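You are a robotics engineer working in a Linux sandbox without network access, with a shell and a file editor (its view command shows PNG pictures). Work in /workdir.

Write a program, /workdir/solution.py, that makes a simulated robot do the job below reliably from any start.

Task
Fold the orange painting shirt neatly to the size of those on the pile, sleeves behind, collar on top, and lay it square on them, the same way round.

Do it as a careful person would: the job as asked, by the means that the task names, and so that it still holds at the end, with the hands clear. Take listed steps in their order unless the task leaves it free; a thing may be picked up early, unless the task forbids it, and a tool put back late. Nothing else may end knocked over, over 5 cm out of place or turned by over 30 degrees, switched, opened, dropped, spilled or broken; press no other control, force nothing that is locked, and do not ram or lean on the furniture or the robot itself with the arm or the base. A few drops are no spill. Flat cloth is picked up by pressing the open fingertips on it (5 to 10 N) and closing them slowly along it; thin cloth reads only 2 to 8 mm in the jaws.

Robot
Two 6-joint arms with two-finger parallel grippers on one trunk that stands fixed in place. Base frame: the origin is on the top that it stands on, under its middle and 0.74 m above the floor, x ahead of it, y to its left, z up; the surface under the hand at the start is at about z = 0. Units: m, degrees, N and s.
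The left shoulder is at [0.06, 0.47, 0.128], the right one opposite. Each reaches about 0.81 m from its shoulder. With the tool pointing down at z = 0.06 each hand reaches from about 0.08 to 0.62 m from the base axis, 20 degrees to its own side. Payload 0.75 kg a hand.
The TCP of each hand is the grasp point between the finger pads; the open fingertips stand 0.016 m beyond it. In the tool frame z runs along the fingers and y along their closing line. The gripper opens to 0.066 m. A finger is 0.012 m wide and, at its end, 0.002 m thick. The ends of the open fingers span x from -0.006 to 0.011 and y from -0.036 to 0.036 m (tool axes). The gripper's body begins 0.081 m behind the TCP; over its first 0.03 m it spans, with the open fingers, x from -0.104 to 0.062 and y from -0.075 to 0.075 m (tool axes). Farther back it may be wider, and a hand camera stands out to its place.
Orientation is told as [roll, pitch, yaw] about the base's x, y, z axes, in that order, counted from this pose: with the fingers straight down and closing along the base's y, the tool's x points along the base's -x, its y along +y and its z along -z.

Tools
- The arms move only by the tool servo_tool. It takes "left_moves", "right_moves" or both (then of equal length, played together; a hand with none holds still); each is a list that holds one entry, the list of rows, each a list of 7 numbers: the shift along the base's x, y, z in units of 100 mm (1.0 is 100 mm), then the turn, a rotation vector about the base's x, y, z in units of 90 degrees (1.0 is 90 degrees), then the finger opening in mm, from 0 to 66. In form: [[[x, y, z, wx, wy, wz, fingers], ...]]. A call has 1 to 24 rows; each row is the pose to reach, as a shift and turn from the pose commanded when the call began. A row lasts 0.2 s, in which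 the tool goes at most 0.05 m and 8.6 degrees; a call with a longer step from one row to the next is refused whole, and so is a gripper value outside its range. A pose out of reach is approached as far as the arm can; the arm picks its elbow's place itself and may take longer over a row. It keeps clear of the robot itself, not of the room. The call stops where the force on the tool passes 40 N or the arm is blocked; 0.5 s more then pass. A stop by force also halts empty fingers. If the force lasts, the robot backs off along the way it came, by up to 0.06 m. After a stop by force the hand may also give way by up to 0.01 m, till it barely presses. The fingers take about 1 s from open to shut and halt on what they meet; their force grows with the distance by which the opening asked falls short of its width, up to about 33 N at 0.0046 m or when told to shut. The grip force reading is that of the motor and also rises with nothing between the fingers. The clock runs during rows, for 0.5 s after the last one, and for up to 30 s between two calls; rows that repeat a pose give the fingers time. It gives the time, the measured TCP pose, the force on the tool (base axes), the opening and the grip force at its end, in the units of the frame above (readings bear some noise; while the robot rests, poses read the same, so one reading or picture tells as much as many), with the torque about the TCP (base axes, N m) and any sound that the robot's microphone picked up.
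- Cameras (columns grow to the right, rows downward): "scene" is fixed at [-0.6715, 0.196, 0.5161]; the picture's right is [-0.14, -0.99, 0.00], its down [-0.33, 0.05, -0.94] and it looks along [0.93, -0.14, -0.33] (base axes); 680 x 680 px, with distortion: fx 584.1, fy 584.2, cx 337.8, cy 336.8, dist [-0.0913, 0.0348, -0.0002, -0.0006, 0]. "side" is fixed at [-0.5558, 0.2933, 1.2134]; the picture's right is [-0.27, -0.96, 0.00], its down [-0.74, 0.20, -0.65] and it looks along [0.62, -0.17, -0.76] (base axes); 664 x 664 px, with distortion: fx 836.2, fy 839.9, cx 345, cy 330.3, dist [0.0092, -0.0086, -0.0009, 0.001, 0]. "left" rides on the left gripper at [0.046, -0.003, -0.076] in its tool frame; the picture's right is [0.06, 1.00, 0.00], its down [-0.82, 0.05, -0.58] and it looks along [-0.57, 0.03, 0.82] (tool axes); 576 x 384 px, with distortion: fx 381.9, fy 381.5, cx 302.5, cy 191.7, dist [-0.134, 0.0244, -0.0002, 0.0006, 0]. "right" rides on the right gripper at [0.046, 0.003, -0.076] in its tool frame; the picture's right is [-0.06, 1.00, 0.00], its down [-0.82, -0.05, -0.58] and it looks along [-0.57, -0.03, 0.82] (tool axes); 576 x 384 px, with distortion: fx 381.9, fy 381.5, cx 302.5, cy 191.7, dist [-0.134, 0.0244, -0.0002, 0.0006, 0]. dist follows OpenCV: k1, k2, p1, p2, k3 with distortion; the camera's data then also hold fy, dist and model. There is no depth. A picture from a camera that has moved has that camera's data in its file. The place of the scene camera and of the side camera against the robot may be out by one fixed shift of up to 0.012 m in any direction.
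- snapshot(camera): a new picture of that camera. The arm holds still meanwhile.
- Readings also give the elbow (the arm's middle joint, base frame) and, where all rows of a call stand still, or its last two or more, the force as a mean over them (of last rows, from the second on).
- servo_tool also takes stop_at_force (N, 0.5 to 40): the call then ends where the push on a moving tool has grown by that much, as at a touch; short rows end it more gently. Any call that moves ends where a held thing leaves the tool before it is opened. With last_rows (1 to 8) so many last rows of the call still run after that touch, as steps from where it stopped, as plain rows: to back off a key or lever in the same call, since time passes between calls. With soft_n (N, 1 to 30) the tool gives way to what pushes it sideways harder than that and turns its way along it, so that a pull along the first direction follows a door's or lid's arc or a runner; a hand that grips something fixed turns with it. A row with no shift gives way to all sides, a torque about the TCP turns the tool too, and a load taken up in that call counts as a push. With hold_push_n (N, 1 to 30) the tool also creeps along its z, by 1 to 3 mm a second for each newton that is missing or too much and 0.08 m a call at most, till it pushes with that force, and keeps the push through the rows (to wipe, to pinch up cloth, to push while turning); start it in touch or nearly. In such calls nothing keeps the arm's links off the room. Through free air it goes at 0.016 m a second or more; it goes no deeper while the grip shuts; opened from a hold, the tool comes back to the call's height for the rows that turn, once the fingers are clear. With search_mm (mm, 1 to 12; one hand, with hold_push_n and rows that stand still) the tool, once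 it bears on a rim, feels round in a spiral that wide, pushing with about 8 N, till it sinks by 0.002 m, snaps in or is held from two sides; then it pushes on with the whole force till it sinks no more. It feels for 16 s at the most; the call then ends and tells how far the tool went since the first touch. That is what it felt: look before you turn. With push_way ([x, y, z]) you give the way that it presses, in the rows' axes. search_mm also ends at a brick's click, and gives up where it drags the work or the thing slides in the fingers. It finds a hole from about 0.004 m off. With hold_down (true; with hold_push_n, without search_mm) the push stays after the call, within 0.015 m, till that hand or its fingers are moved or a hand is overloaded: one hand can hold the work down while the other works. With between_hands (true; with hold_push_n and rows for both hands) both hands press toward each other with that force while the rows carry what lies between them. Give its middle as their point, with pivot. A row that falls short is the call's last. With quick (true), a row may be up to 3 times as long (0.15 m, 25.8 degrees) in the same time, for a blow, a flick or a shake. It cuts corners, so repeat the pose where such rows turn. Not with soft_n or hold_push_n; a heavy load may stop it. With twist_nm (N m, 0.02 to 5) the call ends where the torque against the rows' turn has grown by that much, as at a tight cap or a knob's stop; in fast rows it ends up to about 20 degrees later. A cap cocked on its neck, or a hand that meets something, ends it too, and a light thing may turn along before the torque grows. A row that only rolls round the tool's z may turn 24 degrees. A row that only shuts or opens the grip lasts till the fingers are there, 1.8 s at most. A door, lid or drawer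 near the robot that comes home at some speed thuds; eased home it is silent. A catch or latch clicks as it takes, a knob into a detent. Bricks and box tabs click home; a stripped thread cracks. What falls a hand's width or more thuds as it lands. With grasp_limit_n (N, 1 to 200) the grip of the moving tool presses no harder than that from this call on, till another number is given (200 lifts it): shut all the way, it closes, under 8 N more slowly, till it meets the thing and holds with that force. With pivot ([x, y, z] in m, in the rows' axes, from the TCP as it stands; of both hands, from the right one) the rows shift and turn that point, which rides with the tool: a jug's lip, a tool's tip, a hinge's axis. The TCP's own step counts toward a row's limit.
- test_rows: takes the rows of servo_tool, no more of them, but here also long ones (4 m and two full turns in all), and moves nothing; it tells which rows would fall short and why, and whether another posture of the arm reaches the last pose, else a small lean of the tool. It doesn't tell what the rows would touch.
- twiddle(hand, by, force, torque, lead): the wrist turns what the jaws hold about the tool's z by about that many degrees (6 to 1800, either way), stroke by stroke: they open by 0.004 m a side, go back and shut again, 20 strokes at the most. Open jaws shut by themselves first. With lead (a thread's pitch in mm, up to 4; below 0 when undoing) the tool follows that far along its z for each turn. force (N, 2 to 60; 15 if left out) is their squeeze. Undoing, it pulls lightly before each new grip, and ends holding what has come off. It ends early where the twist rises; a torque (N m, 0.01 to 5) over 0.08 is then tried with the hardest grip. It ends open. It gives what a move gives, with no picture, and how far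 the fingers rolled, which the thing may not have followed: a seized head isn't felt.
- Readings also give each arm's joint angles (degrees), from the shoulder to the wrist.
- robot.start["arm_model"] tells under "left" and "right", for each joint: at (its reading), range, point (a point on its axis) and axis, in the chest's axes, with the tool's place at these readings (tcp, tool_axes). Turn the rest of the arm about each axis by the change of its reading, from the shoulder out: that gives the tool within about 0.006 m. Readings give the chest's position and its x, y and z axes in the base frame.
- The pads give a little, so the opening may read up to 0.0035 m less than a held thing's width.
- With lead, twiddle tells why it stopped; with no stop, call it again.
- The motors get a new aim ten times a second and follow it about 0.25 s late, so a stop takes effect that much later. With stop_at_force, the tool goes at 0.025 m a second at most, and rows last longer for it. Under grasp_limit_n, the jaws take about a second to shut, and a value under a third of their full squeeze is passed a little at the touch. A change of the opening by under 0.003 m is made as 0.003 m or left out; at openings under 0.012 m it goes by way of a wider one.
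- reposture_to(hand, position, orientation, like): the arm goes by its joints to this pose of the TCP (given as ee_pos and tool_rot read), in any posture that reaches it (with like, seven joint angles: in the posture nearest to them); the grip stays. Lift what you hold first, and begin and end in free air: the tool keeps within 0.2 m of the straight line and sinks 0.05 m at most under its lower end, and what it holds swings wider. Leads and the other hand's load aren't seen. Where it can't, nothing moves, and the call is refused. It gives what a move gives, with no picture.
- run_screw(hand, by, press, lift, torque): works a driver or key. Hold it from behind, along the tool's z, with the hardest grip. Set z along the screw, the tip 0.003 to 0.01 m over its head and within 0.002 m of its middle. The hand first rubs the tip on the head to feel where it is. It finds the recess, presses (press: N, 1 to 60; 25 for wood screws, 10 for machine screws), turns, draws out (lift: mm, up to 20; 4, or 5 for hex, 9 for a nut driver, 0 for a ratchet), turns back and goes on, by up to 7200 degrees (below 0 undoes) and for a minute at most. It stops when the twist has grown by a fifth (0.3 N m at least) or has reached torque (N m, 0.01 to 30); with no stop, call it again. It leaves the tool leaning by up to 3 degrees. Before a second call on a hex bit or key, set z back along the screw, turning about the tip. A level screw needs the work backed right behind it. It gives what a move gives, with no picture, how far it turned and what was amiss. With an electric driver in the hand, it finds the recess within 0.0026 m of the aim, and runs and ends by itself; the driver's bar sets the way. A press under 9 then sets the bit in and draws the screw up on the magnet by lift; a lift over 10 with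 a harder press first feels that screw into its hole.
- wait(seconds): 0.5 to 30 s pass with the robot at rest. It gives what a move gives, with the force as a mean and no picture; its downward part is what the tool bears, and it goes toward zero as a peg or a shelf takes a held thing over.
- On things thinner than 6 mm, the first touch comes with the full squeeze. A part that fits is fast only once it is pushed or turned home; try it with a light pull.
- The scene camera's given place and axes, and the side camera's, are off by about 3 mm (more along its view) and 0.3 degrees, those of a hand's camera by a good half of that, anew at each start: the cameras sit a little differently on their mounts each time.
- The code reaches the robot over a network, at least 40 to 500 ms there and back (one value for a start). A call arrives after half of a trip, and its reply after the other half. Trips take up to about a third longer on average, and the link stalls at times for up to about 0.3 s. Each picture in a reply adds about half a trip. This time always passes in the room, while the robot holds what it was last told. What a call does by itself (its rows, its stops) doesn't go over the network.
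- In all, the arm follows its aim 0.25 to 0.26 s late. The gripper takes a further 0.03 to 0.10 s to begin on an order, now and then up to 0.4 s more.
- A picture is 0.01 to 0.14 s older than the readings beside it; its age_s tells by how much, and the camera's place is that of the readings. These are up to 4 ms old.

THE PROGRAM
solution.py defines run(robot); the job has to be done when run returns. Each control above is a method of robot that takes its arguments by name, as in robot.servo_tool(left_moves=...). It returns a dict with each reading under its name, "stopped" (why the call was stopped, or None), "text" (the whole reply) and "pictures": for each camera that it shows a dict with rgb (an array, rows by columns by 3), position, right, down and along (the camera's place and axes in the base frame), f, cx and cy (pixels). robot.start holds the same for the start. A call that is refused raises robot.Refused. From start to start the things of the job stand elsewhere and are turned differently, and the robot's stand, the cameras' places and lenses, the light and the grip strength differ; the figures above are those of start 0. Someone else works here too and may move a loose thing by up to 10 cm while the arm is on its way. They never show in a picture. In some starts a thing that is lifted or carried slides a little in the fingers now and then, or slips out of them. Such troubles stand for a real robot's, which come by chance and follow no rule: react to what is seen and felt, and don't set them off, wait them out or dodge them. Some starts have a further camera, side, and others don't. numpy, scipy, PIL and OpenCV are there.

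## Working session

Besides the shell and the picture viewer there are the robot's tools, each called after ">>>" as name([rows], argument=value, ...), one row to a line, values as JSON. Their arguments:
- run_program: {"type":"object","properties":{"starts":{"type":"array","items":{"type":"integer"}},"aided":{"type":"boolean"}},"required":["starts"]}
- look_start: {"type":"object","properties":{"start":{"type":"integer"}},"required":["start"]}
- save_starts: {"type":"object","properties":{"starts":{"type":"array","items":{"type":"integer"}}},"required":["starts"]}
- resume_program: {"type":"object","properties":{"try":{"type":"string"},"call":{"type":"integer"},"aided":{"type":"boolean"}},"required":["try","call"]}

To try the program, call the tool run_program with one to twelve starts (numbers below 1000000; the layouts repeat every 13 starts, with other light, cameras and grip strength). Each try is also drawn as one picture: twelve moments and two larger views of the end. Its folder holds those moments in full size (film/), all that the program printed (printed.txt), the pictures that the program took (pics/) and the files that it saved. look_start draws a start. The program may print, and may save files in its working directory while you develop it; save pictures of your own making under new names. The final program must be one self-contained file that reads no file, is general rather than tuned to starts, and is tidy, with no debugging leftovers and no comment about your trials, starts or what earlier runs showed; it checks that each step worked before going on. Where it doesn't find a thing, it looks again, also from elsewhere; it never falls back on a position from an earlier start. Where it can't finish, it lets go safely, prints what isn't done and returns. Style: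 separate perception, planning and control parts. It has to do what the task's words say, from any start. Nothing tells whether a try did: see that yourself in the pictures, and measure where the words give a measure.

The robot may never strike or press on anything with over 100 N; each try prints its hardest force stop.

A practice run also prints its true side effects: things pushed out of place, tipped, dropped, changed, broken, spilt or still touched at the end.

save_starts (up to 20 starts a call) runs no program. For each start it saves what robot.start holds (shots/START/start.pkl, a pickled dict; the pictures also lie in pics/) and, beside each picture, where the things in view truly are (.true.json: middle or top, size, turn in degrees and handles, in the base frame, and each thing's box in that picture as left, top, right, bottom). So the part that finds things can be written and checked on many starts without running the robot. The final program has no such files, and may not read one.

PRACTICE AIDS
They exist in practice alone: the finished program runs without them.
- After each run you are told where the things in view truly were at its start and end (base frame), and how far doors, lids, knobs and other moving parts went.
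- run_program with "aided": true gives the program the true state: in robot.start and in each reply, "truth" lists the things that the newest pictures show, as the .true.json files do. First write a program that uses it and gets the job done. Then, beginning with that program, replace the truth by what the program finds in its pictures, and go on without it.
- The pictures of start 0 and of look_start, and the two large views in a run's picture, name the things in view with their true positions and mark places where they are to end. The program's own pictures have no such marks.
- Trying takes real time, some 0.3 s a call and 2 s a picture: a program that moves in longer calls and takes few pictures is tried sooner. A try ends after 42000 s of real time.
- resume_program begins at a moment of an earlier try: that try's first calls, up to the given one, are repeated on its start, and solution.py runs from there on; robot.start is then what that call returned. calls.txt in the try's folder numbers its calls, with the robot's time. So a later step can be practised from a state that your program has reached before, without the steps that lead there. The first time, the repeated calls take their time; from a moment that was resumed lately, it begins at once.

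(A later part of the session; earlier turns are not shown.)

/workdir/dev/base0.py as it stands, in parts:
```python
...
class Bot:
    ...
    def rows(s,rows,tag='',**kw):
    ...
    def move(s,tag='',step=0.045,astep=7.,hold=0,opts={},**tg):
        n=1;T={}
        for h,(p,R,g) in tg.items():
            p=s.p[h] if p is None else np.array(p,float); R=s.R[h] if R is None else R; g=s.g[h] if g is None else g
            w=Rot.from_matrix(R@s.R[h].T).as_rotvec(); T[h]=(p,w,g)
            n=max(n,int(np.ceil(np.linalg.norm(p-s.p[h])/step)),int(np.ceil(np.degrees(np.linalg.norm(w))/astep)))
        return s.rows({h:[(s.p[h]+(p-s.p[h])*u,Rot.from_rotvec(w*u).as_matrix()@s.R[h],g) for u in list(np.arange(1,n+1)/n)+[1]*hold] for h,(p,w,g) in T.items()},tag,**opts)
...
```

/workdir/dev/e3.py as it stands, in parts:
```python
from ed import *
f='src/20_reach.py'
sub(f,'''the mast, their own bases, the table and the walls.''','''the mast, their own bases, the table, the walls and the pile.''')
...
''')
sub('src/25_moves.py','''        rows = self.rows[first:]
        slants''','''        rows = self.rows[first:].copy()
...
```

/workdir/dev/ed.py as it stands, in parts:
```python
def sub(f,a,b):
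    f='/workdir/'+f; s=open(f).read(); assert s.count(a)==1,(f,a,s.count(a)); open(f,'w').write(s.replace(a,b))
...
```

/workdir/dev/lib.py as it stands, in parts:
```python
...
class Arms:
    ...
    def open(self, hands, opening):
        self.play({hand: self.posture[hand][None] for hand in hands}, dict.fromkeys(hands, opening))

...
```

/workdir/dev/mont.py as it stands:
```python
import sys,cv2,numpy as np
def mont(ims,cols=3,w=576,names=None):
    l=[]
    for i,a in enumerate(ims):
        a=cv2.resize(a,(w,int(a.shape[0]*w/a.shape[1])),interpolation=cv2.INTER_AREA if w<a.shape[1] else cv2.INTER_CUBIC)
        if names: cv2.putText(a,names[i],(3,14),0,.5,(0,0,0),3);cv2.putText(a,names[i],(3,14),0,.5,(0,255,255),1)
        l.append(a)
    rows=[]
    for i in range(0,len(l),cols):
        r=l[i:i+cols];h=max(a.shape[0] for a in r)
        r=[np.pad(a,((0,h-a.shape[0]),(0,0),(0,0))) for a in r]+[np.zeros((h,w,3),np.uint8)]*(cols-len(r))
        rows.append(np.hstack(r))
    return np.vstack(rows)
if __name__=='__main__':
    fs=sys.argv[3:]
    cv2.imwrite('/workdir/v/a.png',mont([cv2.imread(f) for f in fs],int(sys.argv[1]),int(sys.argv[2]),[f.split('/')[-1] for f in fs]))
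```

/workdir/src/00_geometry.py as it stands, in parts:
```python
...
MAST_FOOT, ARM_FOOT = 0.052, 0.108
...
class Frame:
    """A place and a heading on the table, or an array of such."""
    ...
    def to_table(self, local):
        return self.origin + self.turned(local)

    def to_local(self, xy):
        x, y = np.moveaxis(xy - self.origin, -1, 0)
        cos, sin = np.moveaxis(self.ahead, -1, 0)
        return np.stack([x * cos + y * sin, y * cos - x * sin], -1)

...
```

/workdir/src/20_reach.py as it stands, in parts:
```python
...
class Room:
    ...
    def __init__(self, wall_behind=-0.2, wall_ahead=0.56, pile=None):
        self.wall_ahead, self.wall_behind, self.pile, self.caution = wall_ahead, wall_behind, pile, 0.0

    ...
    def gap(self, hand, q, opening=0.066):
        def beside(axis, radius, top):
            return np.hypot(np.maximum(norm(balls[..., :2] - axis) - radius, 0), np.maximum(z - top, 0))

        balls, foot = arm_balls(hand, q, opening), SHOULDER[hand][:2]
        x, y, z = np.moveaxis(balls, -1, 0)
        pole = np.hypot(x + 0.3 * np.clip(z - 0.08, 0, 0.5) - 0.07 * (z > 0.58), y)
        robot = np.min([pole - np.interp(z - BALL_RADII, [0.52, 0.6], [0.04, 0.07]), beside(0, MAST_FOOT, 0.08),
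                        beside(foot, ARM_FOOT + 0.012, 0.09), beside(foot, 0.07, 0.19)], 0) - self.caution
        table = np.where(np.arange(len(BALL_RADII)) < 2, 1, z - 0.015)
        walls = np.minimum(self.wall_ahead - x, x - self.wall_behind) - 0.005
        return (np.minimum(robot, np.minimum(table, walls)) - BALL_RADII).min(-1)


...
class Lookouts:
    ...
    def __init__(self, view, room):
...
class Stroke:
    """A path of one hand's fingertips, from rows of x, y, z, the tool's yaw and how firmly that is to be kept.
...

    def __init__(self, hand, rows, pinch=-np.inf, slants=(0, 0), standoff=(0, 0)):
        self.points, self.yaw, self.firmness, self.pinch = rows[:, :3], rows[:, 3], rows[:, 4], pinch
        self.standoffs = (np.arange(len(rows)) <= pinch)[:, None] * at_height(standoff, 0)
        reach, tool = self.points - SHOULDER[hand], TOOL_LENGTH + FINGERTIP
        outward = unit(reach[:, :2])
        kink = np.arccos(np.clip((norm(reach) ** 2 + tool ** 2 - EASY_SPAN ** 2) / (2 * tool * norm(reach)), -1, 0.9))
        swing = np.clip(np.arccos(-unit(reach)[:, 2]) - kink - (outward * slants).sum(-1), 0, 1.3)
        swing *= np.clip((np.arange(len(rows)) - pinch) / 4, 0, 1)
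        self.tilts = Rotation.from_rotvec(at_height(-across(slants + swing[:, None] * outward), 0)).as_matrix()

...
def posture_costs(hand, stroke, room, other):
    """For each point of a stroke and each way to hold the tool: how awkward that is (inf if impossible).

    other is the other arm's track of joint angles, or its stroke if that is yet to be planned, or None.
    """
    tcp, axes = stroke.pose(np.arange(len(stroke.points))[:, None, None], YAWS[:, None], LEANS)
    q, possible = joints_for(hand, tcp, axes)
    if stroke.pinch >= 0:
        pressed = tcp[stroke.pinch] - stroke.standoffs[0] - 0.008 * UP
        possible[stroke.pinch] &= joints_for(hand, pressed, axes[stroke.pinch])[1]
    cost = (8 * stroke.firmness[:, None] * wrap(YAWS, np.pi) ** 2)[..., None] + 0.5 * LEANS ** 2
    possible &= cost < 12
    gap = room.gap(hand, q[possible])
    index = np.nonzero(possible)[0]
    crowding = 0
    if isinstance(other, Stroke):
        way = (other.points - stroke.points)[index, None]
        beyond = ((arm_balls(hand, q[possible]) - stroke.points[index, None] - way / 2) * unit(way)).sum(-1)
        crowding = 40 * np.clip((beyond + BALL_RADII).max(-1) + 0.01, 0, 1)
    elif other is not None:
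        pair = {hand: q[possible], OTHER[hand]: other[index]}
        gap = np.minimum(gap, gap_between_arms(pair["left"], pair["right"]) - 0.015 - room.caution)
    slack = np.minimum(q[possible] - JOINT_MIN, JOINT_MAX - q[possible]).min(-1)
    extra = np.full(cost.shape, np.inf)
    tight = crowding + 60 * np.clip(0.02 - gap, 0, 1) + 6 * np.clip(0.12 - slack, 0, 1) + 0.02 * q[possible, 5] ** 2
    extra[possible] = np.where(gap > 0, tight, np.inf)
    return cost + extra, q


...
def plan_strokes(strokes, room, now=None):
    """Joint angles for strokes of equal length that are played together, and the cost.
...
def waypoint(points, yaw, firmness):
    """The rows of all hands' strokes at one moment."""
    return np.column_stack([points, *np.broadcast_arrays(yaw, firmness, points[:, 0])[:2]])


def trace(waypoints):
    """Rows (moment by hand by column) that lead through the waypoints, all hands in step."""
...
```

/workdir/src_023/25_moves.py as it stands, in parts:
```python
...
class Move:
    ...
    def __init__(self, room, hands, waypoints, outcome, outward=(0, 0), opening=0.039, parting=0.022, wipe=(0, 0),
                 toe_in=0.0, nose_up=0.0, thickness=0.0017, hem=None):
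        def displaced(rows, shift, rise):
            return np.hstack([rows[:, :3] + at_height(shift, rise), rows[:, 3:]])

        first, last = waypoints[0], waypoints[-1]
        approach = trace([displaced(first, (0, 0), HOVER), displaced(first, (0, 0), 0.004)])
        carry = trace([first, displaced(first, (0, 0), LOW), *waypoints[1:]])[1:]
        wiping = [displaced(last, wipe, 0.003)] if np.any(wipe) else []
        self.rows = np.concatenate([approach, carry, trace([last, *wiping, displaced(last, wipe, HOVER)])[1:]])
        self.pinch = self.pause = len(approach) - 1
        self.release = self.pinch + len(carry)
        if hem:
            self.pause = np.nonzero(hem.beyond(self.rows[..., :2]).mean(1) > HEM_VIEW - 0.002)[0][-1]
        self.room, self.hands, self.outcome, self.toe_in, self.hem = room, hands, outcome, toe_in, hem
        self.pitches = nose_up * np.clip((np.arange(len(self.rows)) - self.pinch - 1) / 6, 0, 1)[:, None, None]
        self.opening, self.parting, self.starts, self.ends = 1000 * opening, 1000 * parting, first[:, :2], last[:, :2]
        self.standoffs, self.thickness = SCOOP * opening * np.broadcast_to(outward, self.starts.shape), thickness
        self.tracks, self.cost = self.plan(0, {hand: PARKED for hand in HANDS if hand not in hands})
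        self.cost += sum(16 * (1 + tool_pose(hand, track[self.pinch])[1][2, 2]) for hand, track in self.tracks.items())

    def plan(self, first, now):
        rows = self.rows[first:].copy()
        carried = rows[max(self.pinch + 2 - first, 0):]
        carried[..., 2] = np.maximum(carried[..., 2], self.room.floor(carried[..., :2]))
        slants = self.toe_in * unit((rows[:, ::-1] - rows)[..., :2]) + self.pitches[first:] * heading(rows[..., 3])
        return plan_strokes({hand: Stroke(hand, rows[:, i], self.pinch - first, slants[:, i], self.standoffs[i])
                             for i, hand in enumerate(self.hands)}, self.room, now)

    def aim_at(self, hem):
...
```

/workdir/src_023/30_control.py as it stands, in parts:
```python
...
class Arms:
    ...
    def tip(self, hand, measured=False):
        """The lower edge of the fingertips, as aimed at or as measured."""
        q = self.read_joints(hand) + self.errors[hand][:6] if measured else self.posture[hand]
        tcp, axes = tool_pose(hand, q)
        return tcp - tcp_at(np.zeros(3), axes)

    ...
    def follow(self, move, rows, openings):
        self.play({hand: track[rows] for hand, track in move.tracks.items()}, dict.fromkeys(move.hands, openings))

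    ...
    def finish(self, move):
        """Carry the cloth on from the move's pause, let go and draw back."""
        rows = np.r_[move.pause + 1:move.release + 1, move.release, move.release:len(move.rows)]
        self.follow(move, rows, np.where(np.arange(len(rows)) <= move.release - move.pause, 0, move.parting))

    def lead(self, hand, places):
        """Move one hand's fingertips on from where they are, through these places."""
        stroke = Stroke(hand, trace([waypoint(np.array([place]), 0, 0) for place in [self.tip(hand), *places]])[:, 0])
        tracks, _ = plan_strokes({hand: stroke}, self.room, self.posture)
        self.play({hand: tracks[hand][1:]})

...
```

```bash
cd /workdir; cat dev/t_reach.py; cat dev/t23.py; cat dev/t27.py; cat dev/pick.py; cat dev/t25.py; cat src/12_bench.py
```

```text
from ld import *
import lib,json,time
lib.log=lambda *a: os.environ.get('V') and print('   ',*a)
exec(os.environ.get('X',''),lib.__dict__)
def bench_of(k):
    if k>=100:
        r=np.random.default_rng(k); wall=k%2
        while True:
            front=r.uniform(.56,.65) if wall else r.uniform(.39,.47)
            c=np.array([front-r.uniform(.34,.46),-r.uniform(.15,.31)] if wall else [front-r.uniform(.22,.31),r.uniform(.17,.3)]); a=np.radians(r.uniform(-33,33)+180*(1-wall))
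            b=Bench(Pile(Frame(c-.066*heading(a),a),.036,.049,.188),[(front-.69,not wall),(front,bool(wall))])
            if b.pile.distance(np.zeros(2))>.075 and b.pile.distance(SHOULDER[b.stacker][:2])>.115: print(f' {k} lay',round(front,2),c.round(2),round(np.degrees(a)),end=' '); return b
    T=[t for f in glob.glob(f'/workdir/shots/{k}/pics/*.true.json')+glob.glob(f'/workdir/shots/{k+13}/pics/*.true.json') for t in json.load(open(f))['things']]
    p=max([t for t in T if 'folded' in t['name']],key=lambda t:t['centre'][2]); a=np.radians(p['yaw']+90)
    front={1:.582,7:.594,2:.452,5:.401,6:.457,11:.448,12:.399}.get(k%13,.644); wall=p['centre'][1]<0
    return Bench(Pile(Frame(np.array(p['centre'][:2])-.066*heading(a),a),.036,.049,.188),[(front-.69,not wall),(front,wall)])
def painted(b,mask):
    s=Sight(b,.004); s.rgb[:]=200; s.rgb[mask]=(190,95,55); s.quality[:]=1; s.trace_cloth(); return s
def ob(b,poly,a): return Oblong(painted(b,polygon_mask(poly)),a)
def desc(m):
    out=f'cost {m.cost:.2f} n {len(m.rows)}'
    for i,(h,t) in enumerate(m.tracks.items()):
        p,A=tool_pose(h,t); out+=f' | {h[0]}'
        for r,w in ((m.pinch,m.waypoints[0]),(m.release,m.waypoints[-1])):
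            out+=f' r{norm((p[r]-SHOULDER[h])[:2]):.2f} tilt{np.degrees(np.arccos(-A[r,2,2])):.0f} tw{np.degrees(wrap(bearing(A[r,:2,1])-np.pi/2-w[i,3],np.pi)):.0f}'
    return out
if __name__=='__main__':
  for k in map(int,sys.argv[1:] or range(13)):
    b=bench_of(k); room=Room(*b.walls,b.pile)
    l0=Lie(Frame([.2,-.1*b.side],b.side*np.pi/2)); s0=painted(b,l0.depth(MAP_XY)>0); m=plan_spreading(b,room,s0,BITE,side_grips(s0,l0,-b.side),-b.side); o=m.outcome
    f=Frame((o[0]+o[-1])/2,bearing(o[8]-(o[0]+o[-1])/2)); print(' ',k,'lay',f.origin.round(2),np.degrees(f.angle).round())
    lie=Lie(f)
    for sign in (-b.side,b.side):
        fold=side_fold(lie,sign,.188)
        try: plan_side_fold(b,room,painted(b,lie.depth(MAP_XY)>0),BITE,lie,sign,fold)
        except Trouble as e: print('  side',e)
        lie=Lie(f,lie.folds+[fold])
    st=Oblong(painted(b,lie.depth(MAP_XY)>0),f.angle)
    try:
        m=plan_towing(b,room,st,BITE); tow=st.length-st.frame.beyond(m.outcome).max(); print(f'  tow {tow:.2f}',desc(m))
        top=Oblong(painted(b,(lie.depth(MAP_XY+tow*f.ahead)>0)&(b.pile.distance(MAP_XY)>.02)),f.angle)
        m=plan_half_fold(b,room,top,BITE); print(f'  fold h {m.waypoints[2][0,2]:.2f} gap {b.pile.distance(around(m.outcome,.01)).min():.3f}',desc(m))
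        p=ob(b,m.outcome,f.angle+np.pi); T=place_on_pile(b.pile,p)
        p.tips=np.array([[.23,.05],[.23,-.05]]); p.collar_lane=0; p.skew=.02; p.strip_lane=0; p.width=.188; p.handles=np.array([[.151,-.094],[.151,.094]])
        try: print('  refold',desc(plan_refolding(b,room,p,BITE)))
        except Trouble: print('  refold NO')
        m=plan_carrying(b,room,p,BITE); print('  carry',m and pitches(m))
        m=plan_clearing(b,room); print('  clear',round(m.cost,2))
    except Trouble as e: print('  ',e)
from ld import *
import re,ast
run=int(sys.argv[1])
def pit(m):
    out=''
    order=np.argsort(-Frame([0,0],m.rows[m.release,0,3]+np.pi/2).to_local(m.ends)[:,1])
    for i in order:
        h=m.hands[i]; t=m.tracks[h]; A=tool_pose(h,t)[1]; out+=f' | {h[0]}'; w0=None
        for r in (m.pinch,m.pause,m.release):
            f=Frame([0,0],m.rows[r,i,3]-np.pi/2); z=A[r,:,2]; l=f.to_local(z[:2]); s=np.sign(f.to_local(m.rows[r,1-i,:2]-m.rows[r,i,:2])[1])
            out+=f' (p{np.degrees(np.arcsin(l[0])):3.0f} t{s*np.degrees(np.arctan2(l[1],-z[2])):3.0f} w{np.degrees(wrap(bearing(A[r,:2,1])-f.angle,np.pi)):3.0f})'
    return out
for D in sorted(glob.glob(f'/workdir/runs/{run:03d}_start*/')):
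    k=int(re.search(r'start(\d+)',D).group(1)); L=open(D+'log.txt').read().split('\n')
    for i,l in enumerate(L):
        if not l.startswith('MOVE half_fold'): continue
        seg=L[i+1:i+60]; j=next((n for n,x in enumerate(seg) if x.startswith('held')),None)
        if j is None or 'True' not in seg[j]: continue
        pk=next((x for x in seg[j:] if x.startswith('PACKET')),None)
        if not pk: continue
        n=[int(re.match(r'#(\d+)',x).group(1)) for x in L[:i] if re.match(r'#\d+ view',x)][-1]
        tw=[x for x in L[:i] if x.startswith('TOWED')][-1]; a=float(re.search(r'\] (\S+) L',tw).group(1))
        s=sight_of(run,k,n); b=s.bench; m=plan_half_fold(b,Room(*b.walls,b.pile),Oblong(s,np.radians(a)),BITE)
        v=[x for x in seg[j:seg.index(pk)] if ' C ' in x][-1]; top=re.search(r'(\S+) C ',v).group(1); no=re.match(r'#(\d+)',v).group(1)
        w=[re.search(r' w ([\d.]+)',x).group(1) for x in seg[:j] if 'PINCH' in x]
        print(k,no,'top',top,'w3',re.search(r'widths \[(.*?)\]',pk).group(1).split()[-1],w,pit(m))
import sys,glob,re,numpy as np,ast
for D in sorted(glob.glob(f'/workdir/runs/{int(sys.argv[1]):03d}_start*/')):
    k=int(re.search(r'start(\d+)',D).group(1)); L=open(D+'log.txt').read().split('\n')
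    for i,l in enumerate(L):
        if not l.startswith('MOVE carrying'): continue
        seg=L[i+1:i+70]; j=next((n for n,x in enumerate(seg) if x.startswith('held')),None)
        if j is None or 'True' not in seg[j]: continue
        P=np.array(re.findall(r'p(-?\d+) t(-?\d+) w(-?\d+)',seg[0]),int).reshape(2,3,3)
        pk=[x for x in L[:i] if x.startswith('PACKET')][-1]; Ln=float(re.search(r' L (\S+)',pk).group(1))
        A=[(np.array(ast.literal_eval(x[4:].split(' neck')[0])).mean(0),np.array(ast.literal_eval(x.split('neck ')[1].split(' C')[0]))[0]) for x in seg[:j] if x.startswith('AIR')]
        no=next(re.match(r'#(\d+)',x).group(1) for x in seg[j:] if ' view ' in x)
        print(k,no,'L',Ln,'rel pitch',P[:,1,0]-P[:,0,0],P[:,2,0]-P[:,0,0],'toe',P[:,2,1]-P[:,0,1],'neck-hands',*[(n-h)[::2].round().astype(int) for h,n in A[1:]])
import sys,glob,cv2,re,numpy as np
sys.path.insert(0,'/workdir/dev')
from mont import mont
run=int(sys.argv[1]); cols=int(sys.argv[2]); w=int(sys.argv[3]); pat=sys.argv[4]
fs=[f for k in sys.argv[5:] or ['*'] for f in sorted(glob.glob(f'/workdir/runs/{run:03d}_start{k}/m*.jpg')) if re.search(pat,f.split('/')[-1])]
cv2.imwrite('/workdir/v/a.png',mont([cv2.imread(f) for f in fs],cols,w,[f.split('start')[1].replace('/m',':')[:-4] for f in fs])); print(len(fs))
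from ld import *
import re,ast
run=int(sys.argv[1]); ims=[];lab=[]
for a in sys.argv[2:]:
    k,n=map(int,a.split(':')); D=f'/workdir/runs/{run:03d}_start{k}/'
    t=max(x for x in (int(re.search(r'm(\d+)_towed',f).group(1)) for f in glob.glob(D+'m*towed.jpg')) if x<n)
    L=open(D+'log.txt').read().split('\n'); i=next(i for i,l in enumerate(L) if l.startswith(f'#{t} view'))
    tw=next(x for x in L[i:] if x.startswith('TOWED')); m=re.search(r'\[ *(\S+) +(\S+?) *\] (\S+) L (\S+)',tw); x,y,an,Ln=map(float,m.groups()); F=Frame([x,y],np.radians(an))
    mv=next(x for x in L[i:] if x.startswith('MOVE half')); g=np.array(ast.literal_eval(mv.split('from ')[1].split(' to ')[0]))
    s=sight_of(run,k,t); xy=F.to_table(lattice([Ln-.3,-.17],[Ln+.04,.17],.001)); im=np.zeros(xy.shape[:2]+(3,),np.uint8); q=np.zeros(xy.shape[:2])
    for v in s.views:
        P=at_height(xy,.01); c=(v.sample(P,clear_of_fingers(v))==255)*unit(v.position-P)[...,2]; b=c>q; im[b]=v.sample(P)[b]; q[b]=c[b]
    im=im[...,::-1].copy()
    for p in g: cv2.circle(im,tuple(np.int32((F.to_local(p[:2])-[Ln-.3,-.17])[::-1]*1000).tolist()),3,(0,255,255),-1)
    ims+=[im[::-1,::-1].copy(),cv2.imread(glob.glob(D+f'm{n:03d}_*')[0])]; lab+=[f'{k}:{t}',f'{k}:{n}']
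cv2.imwrite('/workdir/v/a.png',mont(ims,8,240,lab))
# ======================================================================================
# Perception: the pile and the table
# ======================================================================================

USUAL_PILE_HEIGHT = 0.036
FLOWER_TO_COLLAR = 0.18
# The rounded rear end and sides of a shirt on the pile reach this much farther than they are seen to from above.
ROUND_END, ROUND_SIDES = 0.013, 0.004
TABLE_HALF_WIDTH = 0.55


def find_chest(view, height, near=None):
    """The frame of a folded shirt's top (from its flower toward its collar), or None."""
    flower = find_flower(view, height, near)
    if flower is None:
        return None
    angles = np.radians(np.arange(0, 360, 2.5))
    rings = at_height(flower + np.arange(0.028, 0.042, 0.001)[:, None, None] * heading(angles), height)
    if view.sample(rings, clear_of_fingers(view)).min() < 255:
        return None
    petal = np.angle(-(view.sample(rings)[..., 1] * np.exp(8j * angles)).sum()) / 8
    frames = [Frame(flower, wrap(petal + i * np.pi / 4)) for i in range(8)]
    shoulders = lattice([0.075, -0.065], [0.14, 0.065], 0.005)
    shares = [is_orange(view.sample(at_height(frame.to_table(shoulders), height))).mean() for frame in frames]
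    return frames[np.argmax(shares)] if max(shares) > 0.85 else None


def measure_top(view, chest, height):
    """How far a folded shirt reaches behind its flower and how wide it is; None unless it is seen whole."""
    local = lattice([-0.12, -0.15], [0.22, 0.15], CELL)
    points = at_height(chest.to_table(local), height)
    cloth = blobs(is_orange(view.sample(points)), 1)[0]
    clear = view.sample(points, clear_of_fingers(view)) == 255
    if not ndimage.binary_erosion(clear, iterations=2)[cloth].all():
        return None
    band = cloth[np.abs(local[:, 0, 0] - 0.1) < 0.03]
    width = 2 * CELL * min(np.median(half.sum(1)) for half in np.array_split(band, 2, axis=1))
    return ROUND_END - np.percentile(local[cloth][:, 0], 0.3), ROUND_SIDES + width


class Pile:
    """The folded shirts. Their frame lies at the top one's flower and heads toward its collar."""

    def __init__(self, frame, height, tail, width):
        self.frame, self.height, self.tail, self.width = frame, height, tail, width
        self.length = tail + FLOWER_TO_COLLAR

    def corners(self, margin=0.0):
        half = self.width / 2 + margin
        return self.frame.to_table(box([-self.tail - margin, -half], [FLOWER_TO_COLLAR + margin, half]))

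    def distance(self, xy):
        middle = [(FLOWER_TO_COLLAR - self.tail) / 2, 0]
        excess = np.abs(self.frame.to_local(xy) - middle) - [self.length / 2, self.width / 2]
        return norm(np.maximum(excess, 0)) + np.minimum(excess.max(-1), 0)

    def shadow(self, view, height):
        """The cells of the plane at that height which the pile covers or hides from the camera."""
        corners, camera = self.corners(0.014), view.position
        cast = camera[:2] + (corners - camera[:2]) * (camera[2] - height) / (camera[2] - self.height)
        return polygon_mask(hull(np.vstack([corners, cast])))


def find_pile(views, height, near=None):
    """The pile, placed by the view that looks most steeply down on it, or None."""
    found = []
    for view in views:
        chest = find_chest(view, height, near)
        size = chest and measure_top(view, chest, height)
        if size and 0.02 < size[0] < 0.1 and 0.14 < size[1] < 0.25:
            found.append((unit(view.position - at_height(chest.origin, height))[2], chest, size))
    if not found:
        return None
    _, chest, _ = max(found, key=lambda entry: entry[0])
    return Pile(chest, height, *np.percentile([size for _, _, size in found], 25, axis=0))


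def find_table_ends(views):
    """The x of the table's back and front ends, each with whether a wall may stand there."""
    steps, counts, falls = (np.zeros(MAP_SHAPE[0]) for _ in range(3))
    points, rows = at_height(MAP_XY, 0), MAP_XY[:, 0, 0]
    for view in views:
        rgb = view.sample(points)
        usable = (view.sample(points, clear_of_fingers(view)) == 255) & ~is_orange(rgb)
        usable &= (unit(view.position - points)[..., 2] > 0.5) & (np.abs(MAP_XY[..., 1]) < 0.4)
        usable = morph(usable, cv2.MORPH_ERODE, 10)
        shade = cv2.blur(np.log(rgb.mean(-1) + 8), (9, 1))
        steps += (usable & (np.ptp([np.roll(shade, i, 0) for i in range(-3, 4)], axis=0) > 0.1)).sum(1)
        falls += (usable & (np.abs(np.roll(shade, 8, 0) - np.roll(shade, -8, 0)) > 0.5)).sum(1)
        counts += usable.sum(1)
    steps, falls = steps / (counts + 10), falls / (counts + 10)
    ends = []
    for outward in (np.nonzero(rows < -0.02)[0][::-1], np.nonzero(rows > 0.3)[0]):
        edge = outward[steps[outward] > 0.6]
        if len(edge):
            edge = edge[np.abs(edge - edge[0]) <= 8]
            ends.append((rows[edge].mean(), falls[edge].mean() < 0.5))
        else:
            ends.append((rows[[outward[0], *outward[counts[outward] > 30]][-1]], True))
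    return ends


class Bench:
    """The table with the pile. The folder is the hand on the free half, the stacker the one beside the pile."""

    def __init__(self, pile, ends):
        self.pile = pile
        (self.back, wall_behind), (self.front, wall_ahead) = ends
        self.walls = self.back - (0 if wall_behind else 0.2), self.front + (0 if wall_ahead else 0.25)
        self.folder = "left" if pile.corners().mean(0)[1] < 0 else "right"
        self.stacker = OTHER[self.folder]
        self.side = SIDE[self.folder]

    def on_table(self, xy):
        """How far points lie inside the table's rim."""
        x, y = np.moveaxis(xy, -1, 0)
        return np.minimum(np.minimum(x - self.back, self.front - x), TABLE_HALF_WIDTH - np.abs(y))

    def clearance(self, xy):
        """How far points are from what stands on the table or beside it."""
        return np.min([norm(xy) - MAST_FOOT, self.pile.distance(xy) - 0.012,
                       xy[..., 0] - self.walls[0], self.walls[1] - xy[..., 0],
                       *[norm(xy - SHOULDER[hand][:2]) - ARM_FOOT for hand in HANDS]], 0)
```

```bash
cd /workdir/dev; cat > e1.py <<'EOF'
from ed import *
sub('src/20_reach.py','''    def __init__(self, hand, rows, pinch=-np.inf, slants=(0, 0), standoff=(0, 0)):
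        self.points, self.yaw, self.firmness, self.pinch = rows[:, :3], rows[:, 3], rows[:, 4], pinch
''','''    def __init__(self, hand, rows, openings, pinch=-np.inf, slants=(0, 0), standoff=(0, 0)):
        self.points, self.yaw, self.firmness, self.pinch = rows[:, :3], rows[:, 3], rows[:, 4], pinch
        self.openings = np.broadcast_to(openings, len(rows)) / 1000
''')
sub('src/20_reach.py','''    gap = room.gap(hand, q[possible])
    index = np.nonzero(possible)[0]
    crowding = 0
''','''    index = np.nonzero(possible)[0]
    gap, crowding = room.gap(hand, q[possible], stroke.openings[index]), 0
''')
sub('src/20_reach.py','beside(foot, ARM_FOOT + 0.012, 0.09)','beside(foot, ARM_FOOT + 0.012, 0.1)')
sub('src/25_moves.py','''        return plan_strokes({hand: Stroke(hand, rows[:, i], self.pinch - first, slants[:, i], self.standoffs[i])
                             for i, hand in enumerate(self.hands)}, self.room, now)
''','''        strokes = {hand: Stroke(hand, rows[:, i], self.openings[first:], self.pinch - first, slants[:, i],
                                self.standoffs[i]) for i, hand in enumerate(self.hands)}
        return plan_strokes(strokes, self.room, now)
''')
sub('src/25_moves.py','''        self.opening, self.parting, self.starts, self.ends = 1000 * opening, 1000 * parting, first[:, :2], last[:, :2]
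''','''        self.opening, self.starts, self.ends = 1000 * opening, first[:, :2], last[:, :2]
        self.openings = np.full(len(self.rows), 1000 * parting)
        self.openings[:self.pinch + 1], self.openings[self.pinch + 1:self.release + 1] = self.opening, 0
''')
sub('src/30_control.py','''        self.follow(move, rows, np.where(np.arange(len(rows)) <= move.release - move.pause, 0, move.parting))
''','''        self.follow(move, rows, move.openings[-1] * (np.arange(len(rows)) > move.release - move.pause))
''')
sub('src/30_control.py','''        stroke = Stroke(hand, trace([waypoint(np.array([place]), 0, 0) for place in [self.tip(hand), *places]])[:, 0])
        tracks, _ = plan_strokes({hand: stroke}, self.room, self.posture)
''','''        rows = trace([waypoint(np.array([place]), 0, 0) for place in [self.tip(hand), *places]])[:, 0]
        tracks, _ = plan_strokes({hand: Stroke(hand, rows, self.opening[hand])}, self.room, self.posture)
''')
EOF
python3 e1.py; ./build.sh dev/x9.py; ./tr.sh; python3 t27.py 23; for k in 79 80 83 84 89 90; do grep -h "^BENCH\|^STRIP\|^TOWED\|^PACKET" ../runs/023_start$k/log.txt 2>/dev/null | cut -c1-75 | sed "s/^/$k /" | head -12; done
```

```text
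built
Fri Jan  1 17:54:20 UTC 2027
  
0 lay [ .28 -0.02] 100.0  tow .24 .78 | r .55 t12 .41 t12 | l .52 t12 .74 t54 tw-11  fold h .20 gap .011 1.55 | r .61 t22 .49 t16 | l .41 t11 .53 t11  refold 1.06 | l .57 t11 .55 t11 | r .45 t16 .46 t16  carry 2.77 | l (p-17 t11 w0) (p8 t14 w7) (p8 t13 w4) | r (p15 t11 w0) (p38 t13 w2) (p38 t13 w2)  clear .03  
1 lay [ .22 -0.1 ] 95.0  tow .18 1.12 | r .45 t12 .32 t12 | l .58 t17 .73 t54 tw-10  fold h .12 gap .044 1.46 | r .59 t17 .41 t5 | l .40 t16 .57 t16  refold 2.14 | r .44 t11 .45 t11 | l .58 t26 .57 t26  carry 2.15 | l (p-6 t11 w0) (p17 t30 w-8) (p17 t28 w-7) | r (p12 t11 w0) (p3 t9 w9) (p-12 t3 w14)  clear .04  
2 lay [0.24 .08] -100.0  tow .19 1.12 | r .57 t17 .73 t53 tw8 | l .48 t12 .36 t12  fold h .12 gap .049 1.09 | r .38 t11 .55 t11 | l .60 t17 .43 t6  refold 3.54 | l .39 t30 .41 t16 | r .59 t1 .58 t26  carry 3.03 | r (p-13 t23 w-0) (p16 t37 w-8) (p17 t30 w-7) | l (p-5 t23 w0) (p17 t24 w5) (p17 t24 w5)  clear .02  
3 lay [ .22 -0.12] 90.0  tow .17 1.32 | r .42 t12 .30 t12 | l .59 t19 .73 t55 tw-11  fold h .12 gap .039 1.56 | r .60 t21 .40 t6 | l .42 t11 .60 t13  refold 1.64 | r .42 t11 .42 t11 | l .60 t21 .59 t8  carry 3.35 | l (p4 t11 w-0) (p5 t61 w-12) (p10 t53 w-12) | r (p-26 t7 w10) (p18 t12 w2) (p18 t12 w2)  clear .01  
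4 lay [ .26 -0.06] 95.0  tow .22 .77 | r .50 t12 .36 t12 | l .54 t12 .74 t54 tw-12  fold h .20 gap .049 2.09 | r .60 t26 .48 t11 | l .42 t11 .53 t11  refold .65 | l .57 t10 .55 t11 | r .44 t11 .45 t11  carry 3.09 | l (p-16 t11 w0) (p28 t23 w-6) (p33 t29 w-9) | r (p15 t11 w0) (p41 t17 w12) (p38 t15 w9)  clear .04  
5 lay [0.24 .06] -100.0  tow .21 .76 | r .55 t12 .73 t53 tw9 | l .49 t12 .37 t12  fold h .12 gap .030 .84 | r .39 t11 .55 t11 | l .60 t13 .44 t6  refold 2.38 | l .40 t18 .42 t11 | r .59 t1 .58 t26  carry 3.81 | r (p-13 t23 w-0) (p-6 t52 w-0) (p6 t41 w-3) | l (p-10 t23 w0) (p-5 t17 w14) (p-9 t5 w31)  clear .03  
6 lay [0.22 .1 ] -95.0  tow .18 1.14 | r .58 t17 .73 t54 tw10 | l .44 t12 .32 t12  fold h .12 gap .045 1.46 | r .40 t16 .57 t16 | l .59 t17 .42 t5  refold .84 | r .58 t6 .57 t6 | l .45 t16 .46 t16  carry 3.30 | r (p-17 t23 w-0) (p8 t49 w-9) (p13 t39 w-8) | l (p-5 t23 w0) (p22 t24 w5) (p22 t24 w5)  clear .02  
7 lay [ .24 -0.08] 95.0  tow .20 .77 | r .47 t12 .34 t12 | l .56 t12 .74 t54 tw-11  fold h .16 gap .048 1.55 | r .60 t22 .45 t6 | l .41 t11 .55 t11  refold 3.96 | l .59 t6 .57 t31 tw7 | r .41 t26 .42 t16  carry 2.79 | l (p-12 t11 w0) (p11 t32 w-7) (p13 t25 w-5) | r (p20 t11 w0) (p27 t12 w2) (p18 t12 w2)  clear .02  
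8 lay [ .22 -0.12] 90.0  tow .17 1.32 | r .42 t12 .30 t12 | l .59 t19 .73 t55 tw-11  fold h .12 gap .046 1.56 | r .60 t21 .41 t6 | l .42 t11 .59 t12  refold 1.56 | r .42 t11 .43 t11 | l .59 t21 .58 t7  carry 3.03 | l (p2 t11 w-0) (p23 t48 w-13) (p25 t45 w-12) | r (p-22 t12 w-1) (p26 t12 w-1) (p29 t11 w-10)  clear .02  
9 lay [ .22 -0.12] 90.0  tow .17 1.32 | r .42 t12 .30 t12 | l .59 t19 .73 t55 tw-11  fold h .12 gap .046 1.57 | r .60 t21 .41 t6 | l .42 t11 .58 t11  refold 1.10 | r .43 t11 .44 t11 | l .59 t17 .57 t6  carry 3.69 | l (p-1 t11 w-0) (p37 t43 w-14) (p41 t48 w-17) | r (p-27 t13 w-3) (p18 t12 w2) (p18 t12 w2)  clear .03  
10 lay [ .26 -0.06] 95.0  tow .22 .77 | r .50 t12 .36 t12 | l .54 t12 .74 t54 tw-12  fold h .18 gap .050 2.09 | r .61 t26 .47 t11 | l .42 t11 .55 t11  refold 3.39 | l .58 t9 .57 t26 | r .43 t15 .44 t11  carry 2.40 | l (p-12 t11 w0) (p0 t45 w-6) (p6 t35 w-6) | r (p10 t13 w10) (p23 t12 w2) (p23 t12 w2)  clear .01  
11 lay [0.26 .04] -100.0  tow .23 .77 | r .53 t12 .74 t54 tw10 | l .52 t12 .38 t12  fold h .20 gap .048 1.21 | r .40 t11 .51 t11 | l .60 t18 .49 t12  refold .73 | l .45 t11 .47 t11 | r .55 t11 .54 t11  carry 4.56 | r (p-23 t23 w-0) (p17 t24 w-5) (p17 t24 w-5) | l (p-18 t23 w0) (p17 t24 w5) (p17 t24 w5)  clear .02  
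12 lay [0.26 .02] -110.0  tow .23 1.08 | r .52 t12 .73 t49 tw9 | l .55 t12 .43 t12  fold h .12 gap .028 2.10 | r .36 t11 .58 t11 | l .60 t26 .41 t26  refold 3.09 | r .61 t14 tw-10 .59 t13 | l .50 t28 .51 t16  carry 3.07 | r (p-0 t23 w-0) (p7 t43 w-4) (p17 t32 w-5) | l (p-12 t23 w-0) (p3 t23 w5) (p4 t24 w2)  clear .03
78 501 L 0.229 rel pitch [32 44] [32 44] toe [2 3] neck-hands [67 13] [66 12] [67  3]
79 237 L 0.232 rel pitch [31 14] [31 -8] toe [ 6 -3] neck-hands [ 76 -10] [ 70 -20] [ 68 -27]
79 385 L 0.23 rel pitch [36 19] [36  2] toe [ 15 -14] neck-hands [ 74 -18] [ 68 -27] [ 60 -37]
79 563 L 0.226 rel pitch [29 20] [30  6] toe [ 15 -13] neck-hands [70  2] [70  3] [67 -3]
80 296 L 0.226 rel pitch [3 5] [ 4 18] toe [8 0] neck-hands [ 66 -26] [ 66 -28] [ 66 -24]
80 555 L 0.217 rel pitch [3 2] [ 4 15] toe [10  0] neck-hands [ 53 -40] [ 54 -39] [ 58 -34]
81 239 L 0.225 rel pitch [-20  55] [-16  56] toe [ 40 -14] neck-hands [46 10] [50  5] [51  4]
81 473 L 0.218 rel pitch [-25  19] [-22  19] toe [28 12] neck-hands [48 -4] [52 -6] [ 52 -12]
82 173 L 0.222 rel pitch [49 40] [55 39] toe [21  7] neck-hands [60 18] [55 26] [52 30]
82 368 L 0.221 rel pitch [55 40] [61 35] toe [22  6] neck-hands [62 26] [60 24] [56 32]
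82 514 L 0.218 rel pitch [53 30] [59 27] toe [19  5] neck-hands [54 10] [53 12] [50 14]
83 184 L 0.232 rel pitch [18 80] [30 69] toe [ 20 -56] neck-hands [69  0] [60  6] [54  4]
83 371 L 0.235 rel pitch [27  4] [35 -9] toe [ 16 -27] neck-hands [ 58 -54] [ 52 -58] [ 32 -42]
83 619 L 0.229 rel pitch [ 27 -21] [ 35 -38] toe [ 22 -10] neck-hands [ 64 -44] [ 57 -42] [ 36 -38]
84 213 L 0.233 rel pitch [-17  53] [-10  55] toe [ 39 -12] neck-hands [ 50 -58] [ 58 -54] [ 51 -36]
84 460 L 0.239 rel pitch [30 26] [35 26] toe [25  1] neck-hands [ 79 -28] [ 76 -27] [ 74 -28]
84 655 L 0.219 rel pitch [38 30] [43 35] toe [22  2] neck-hands [83  2] [83 -1] [82 -6]
85 485 L 0.24 rel pitch [35 34] [36 33] toe [11  1] neck-hands [ 68 -17] [ 63 -26] [ 58 -30]
86 229 L 0.229 rel pitch [23 53] [26 58] toe [34 -2] neck-hands [58 19] [57 24] [56 22]
86 495 L 0.224 rel pitch [21 58] [24 63] toe [34 -2] neck-hands [60 14] [56 17] [59 10]
87 366 L 0.233 rel pitch [40 35] [43 27] toe [37 -2] neck-hands [80  3] [79  0] [76 -3]
88 221 L 0.222 rel pitch [ 1 -9] [  6 -14] toe [18 -2] neck-hands [ 59 -55] [ 64 -54] [ 64 -47]
88 425 L 0.231 rel pitch [2 9] [6 0] toe [17 -5] neck-hands [ 68 -44] [ 72 -40] [ 72 -42]
90 215 L 0.232 rel pitch [-2  0] [ 5 -2] toe [0 5] neck-hands [ 60 -45] [ 68 -36] [ 68 -36]
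79 BENCH -0.10700000000000001 0.582 (np.float64(-0.30700000000000005), np.floa
79 STRIP [ 0.217 -0.106] 94.0 L 0.436 W 0.180 bulge 0.004 tips [ 0.437  0.048 
79 TOWED [ 0.223 -0.233] 96.9 L 0.380 W 0.179 bulge 0.073 tips [ 0.382  0.042 
79 PACKET True True [0.172 0.147] -91.6 L 0.232 W 0.183 bulge 0.003 tips [ 0.2
79 STRIP [ 0.216 -0.1  ] 92.5 L 0.435 W 0.184 bulge 0.004 tips [ 0.433  0.05  
79 TOWED [ 0.214 -0.281] 93.7 L 0.435 W 0.180 bulge 0.006 tips [ 0.434  0.048 
79 PACKET True True [0.169 0.148] -83.6 L 0.230 W 0.188 bulge 0.002 tips [ 0.2
79 STRIP [ 0.228 -0.094] 88.3 L 0.429 W 0.189 bulge 0.004 tips [ 0.431  0.044 
79 TOWED [ 0.214 -0.283] 92.1 L 0.420 W 0.182 bulge 0.012 tips [ 0.423  0.042 
79 PACKET True True [0.206 0.147] -90.4 L 0.226 W 0.197 bulge 0.002 tips [ 0.2
80 BENCH -0.24000000000000002 0.45099999999999996 (np.float64(-0.2400000000000
80 STRIP [0.24  0.068] -99.7 L 0.429 W 0.177 bulge 0.002 tips [ 0.429  0.058  
80 TOWED [0.239 0.137] -99.8 L 0.304 W 0.177 bulge 0.128 tips [ 0.304  0.056  
80 PACKET True True [ 0.204 -0.143] 79.0 L 0.226 W 0.185 bulge 0.004 tips [ 0.
80 STRIP [0.24  0.062] -99.2 L 0.423 W 0.176 bulge 0.003 tips [ 0.423  0.054  
80 TOWED [0.23  0.136] -102.3 L 0.297 W 0.177 bulge 0.006 tips [ 0.296  0.054 
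80 PACKET True True [ 0.194 -0.134] 78.1 L 0.217 W 0.177 bulge 0.006 tips [ 0.
80 STRIP [0.216 0.078] -96.2 L 0.426 W 0.174 bulge 0.002 tips [ 0.426  0.06   
80 TOWED [0.214 0.143] -98.4 L 0.300 W 0.175 bulge 0.003 tips [ 0.301  0.058  
80 PACKET True False [ 0.194 -0.137] 84.9 L 0.212 W 0.186 bulge 0.002 tips [ 0
83 BENCH -0.258 0.401 (np.float64(-0.458), np.float64(0.651)) right [0.1483 0.
83 STRIP [0.238 0.055] -96.8 L 0.444 W 0.185 bulge 0.002 tips [ 0.447  0.052  
83 TOWED [0.269 0.291] -99.6 L 0.442 W 0.181 bulge 0.009 tips [ 0.442  0.058  
83 PACKET True True [ 0.19  -0.164] 79.8 L 0.232 W 0.188 bulge 0.001 tips [ 0.
83 STRIP [0.234 0.059] -98.0 L 0.433 W 0.193 bulge 0.002 tips [ 0.435  0.05   
83 TOWED [0.262 0.28 ] -98.7 L 0.434 W 0.190 bulge 0.002 tips [ 0.436  0.052  
83 PACKET True False [ 0.201 -0.147] 78.5 L 0.244 W 0.191 bulge 0.002 tips [ 0
83 PACKET True True [ 0.206 -0.144] 79.9 L 0.235 W 0.192 bulge 0.003 tips [ 0.
83 STRIP [0.224 0.073] -94.3 L 0.432 W 0.193 bulge 0.003 tips [ 0.437  0.05   
83 TOWED [0.237 0.276] -95.1 L 0.420 W 0.186 bulge 0.015 tips [ 0.421  0.052  
83 PACKET True True [ 0.188 -0.144] 85.5 L 0.229 W 0.199 bulge 0.002 tips [ 0.
84 BENCH -0.24000000000000002 0.45199999999999996 (np.float64(-0.2400000000000
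84 STRIP [0.209 0.092] -92.5 L 0.433 W 0.185 bulge 0.006 tips [ 0.434  0.052  
84 TOWED [0.193 0.155] -94.8 L 0.302 W 0.190 bulge 0.003 tips [ 0.304  0.052  
84 PACKET True True [ 0.16  -0.153] 86.7 L 0.233 W 0.191 bulge 0.002 tips [ 0.
84 STRIP [0.23  0.086] -94.4 L 0.434 W 0.180 bulge 0.003 tips [ 0.435  0.056  
84 STRIP [0.229 0.082] -94.5 L 0.422 W 0.184 bulge 0.002 tips [ 0.422  0.052  
84 TOWED [0.225 0.158] -96.6 L 0.321 W 0.183 bulge 0.012 tips [ 0.321  0.056  
84 TOWED [0.221 0.159] -97.0 L 0.319 W 0.183 bulge 0.012 tips [ 0.316  0.056  
84 PACKET True False [ 0.202 -0.149] 84.2 L 0.222 W 0.186 bulge 0.008 tips [ 0
84 PACKET True True [ 0.189 -0.129] 84.0 L 0.239 W 0.208 bulge 0.003 tips [ 0.
84 STRIP [0.227 0.091] -94.3 L 0.424 W 0.187 bulge 0.004 tips [ 0.422  0.06   
84 TOWED [0.208 0.157] -96.7 L 0.312 W 0.186 bulge 0.014 tips [ 0.312  0.058  
90 BENCH -0.258 0.401 (np.float64(-0.458), np.float64(0.651)) right [0.0997 0.
90 STRIP [0.26  0.026] -109.2 L 0.436 W 0.181 bulge 0.004 tips [ 0.442  0.038 
90 TOWED [0.335 0.253] -110.0 L 0.438 W 0.176 bulge 0.004 tips [ 0.44   0.036 
90 PACKET True True [ 0.194 -0.109] 63.9 L 0.232 W 0.179 bulge 0.008 tips [ 0.
```

```bash
cd /workdir/dev; cat > t28.py <<'EOF'
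from ld import *
import re,ast
def fr(l):
    m=re.search(r'\[ *(\S+) +(\S+?) *\] (\S+) L (\S+)',l); x,y,a,L=map(float,m.groups()); return Frame([x,y],np.radians(a)),L
R={1:[],-1:[]}
for run in map(int,sys.argv[1:]):
  for D in sorted(glob.glob(f'/workdir/runs/{run:03d}_start*/')):
    k=int(re.search(r'start(\d+)',D).group(1)); S=T=None
    for l in open(D+'log.txt'):
        if l.startswith('STRIP'): S=fr(l);T=None
        if l.startswith('TOWED'): T=fr(l)
        if l.startswith('PACKET') and S and T:
            P=fr(l); m=S[0].to_local(np.zeros(2))[1]; s=np.sign(m)
            a=S[0].to_local(T[0].to_table([[T[1]-.43,0],[T[1],0]]))[:,1]*s
            b=T[0].to_local(P[0].to_table([[.17,0],[0,0]]))[:,1]*s
            r=[abs(m),*a,*b,abs(P[0].to_local(np.zeros(2))[1])]; R[int(np.sign(S[0].ahead[1]))].append(r); T=None
for s in R: 
    A=np.array(R[s]); print(s,len(A)); print(A.mean(0).round(3),A.std(0).round(3),np.sort(A[:,-1])[:8])
EOF
./py t28.py 21 22 23
```

```text
1 34
[ 0.231 -0.004  0.015  0.014  0.002  0.209] [0.019 0.008 0.013 0.014 0.014 0.023] [0.1678 0.177  0.1804 0.1844 0.1851 0.1883 0.1919 0.1927]
-1 16
[ 0.22   0.006  0.019 -0.003 -0.003  0.206] [0.011 0.009 0.011 0.016 0.011 0.02 ] [0.1679 0.1685 0.1855 0.1941 0.1975 0.1987 0.2023 0.2035]
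```

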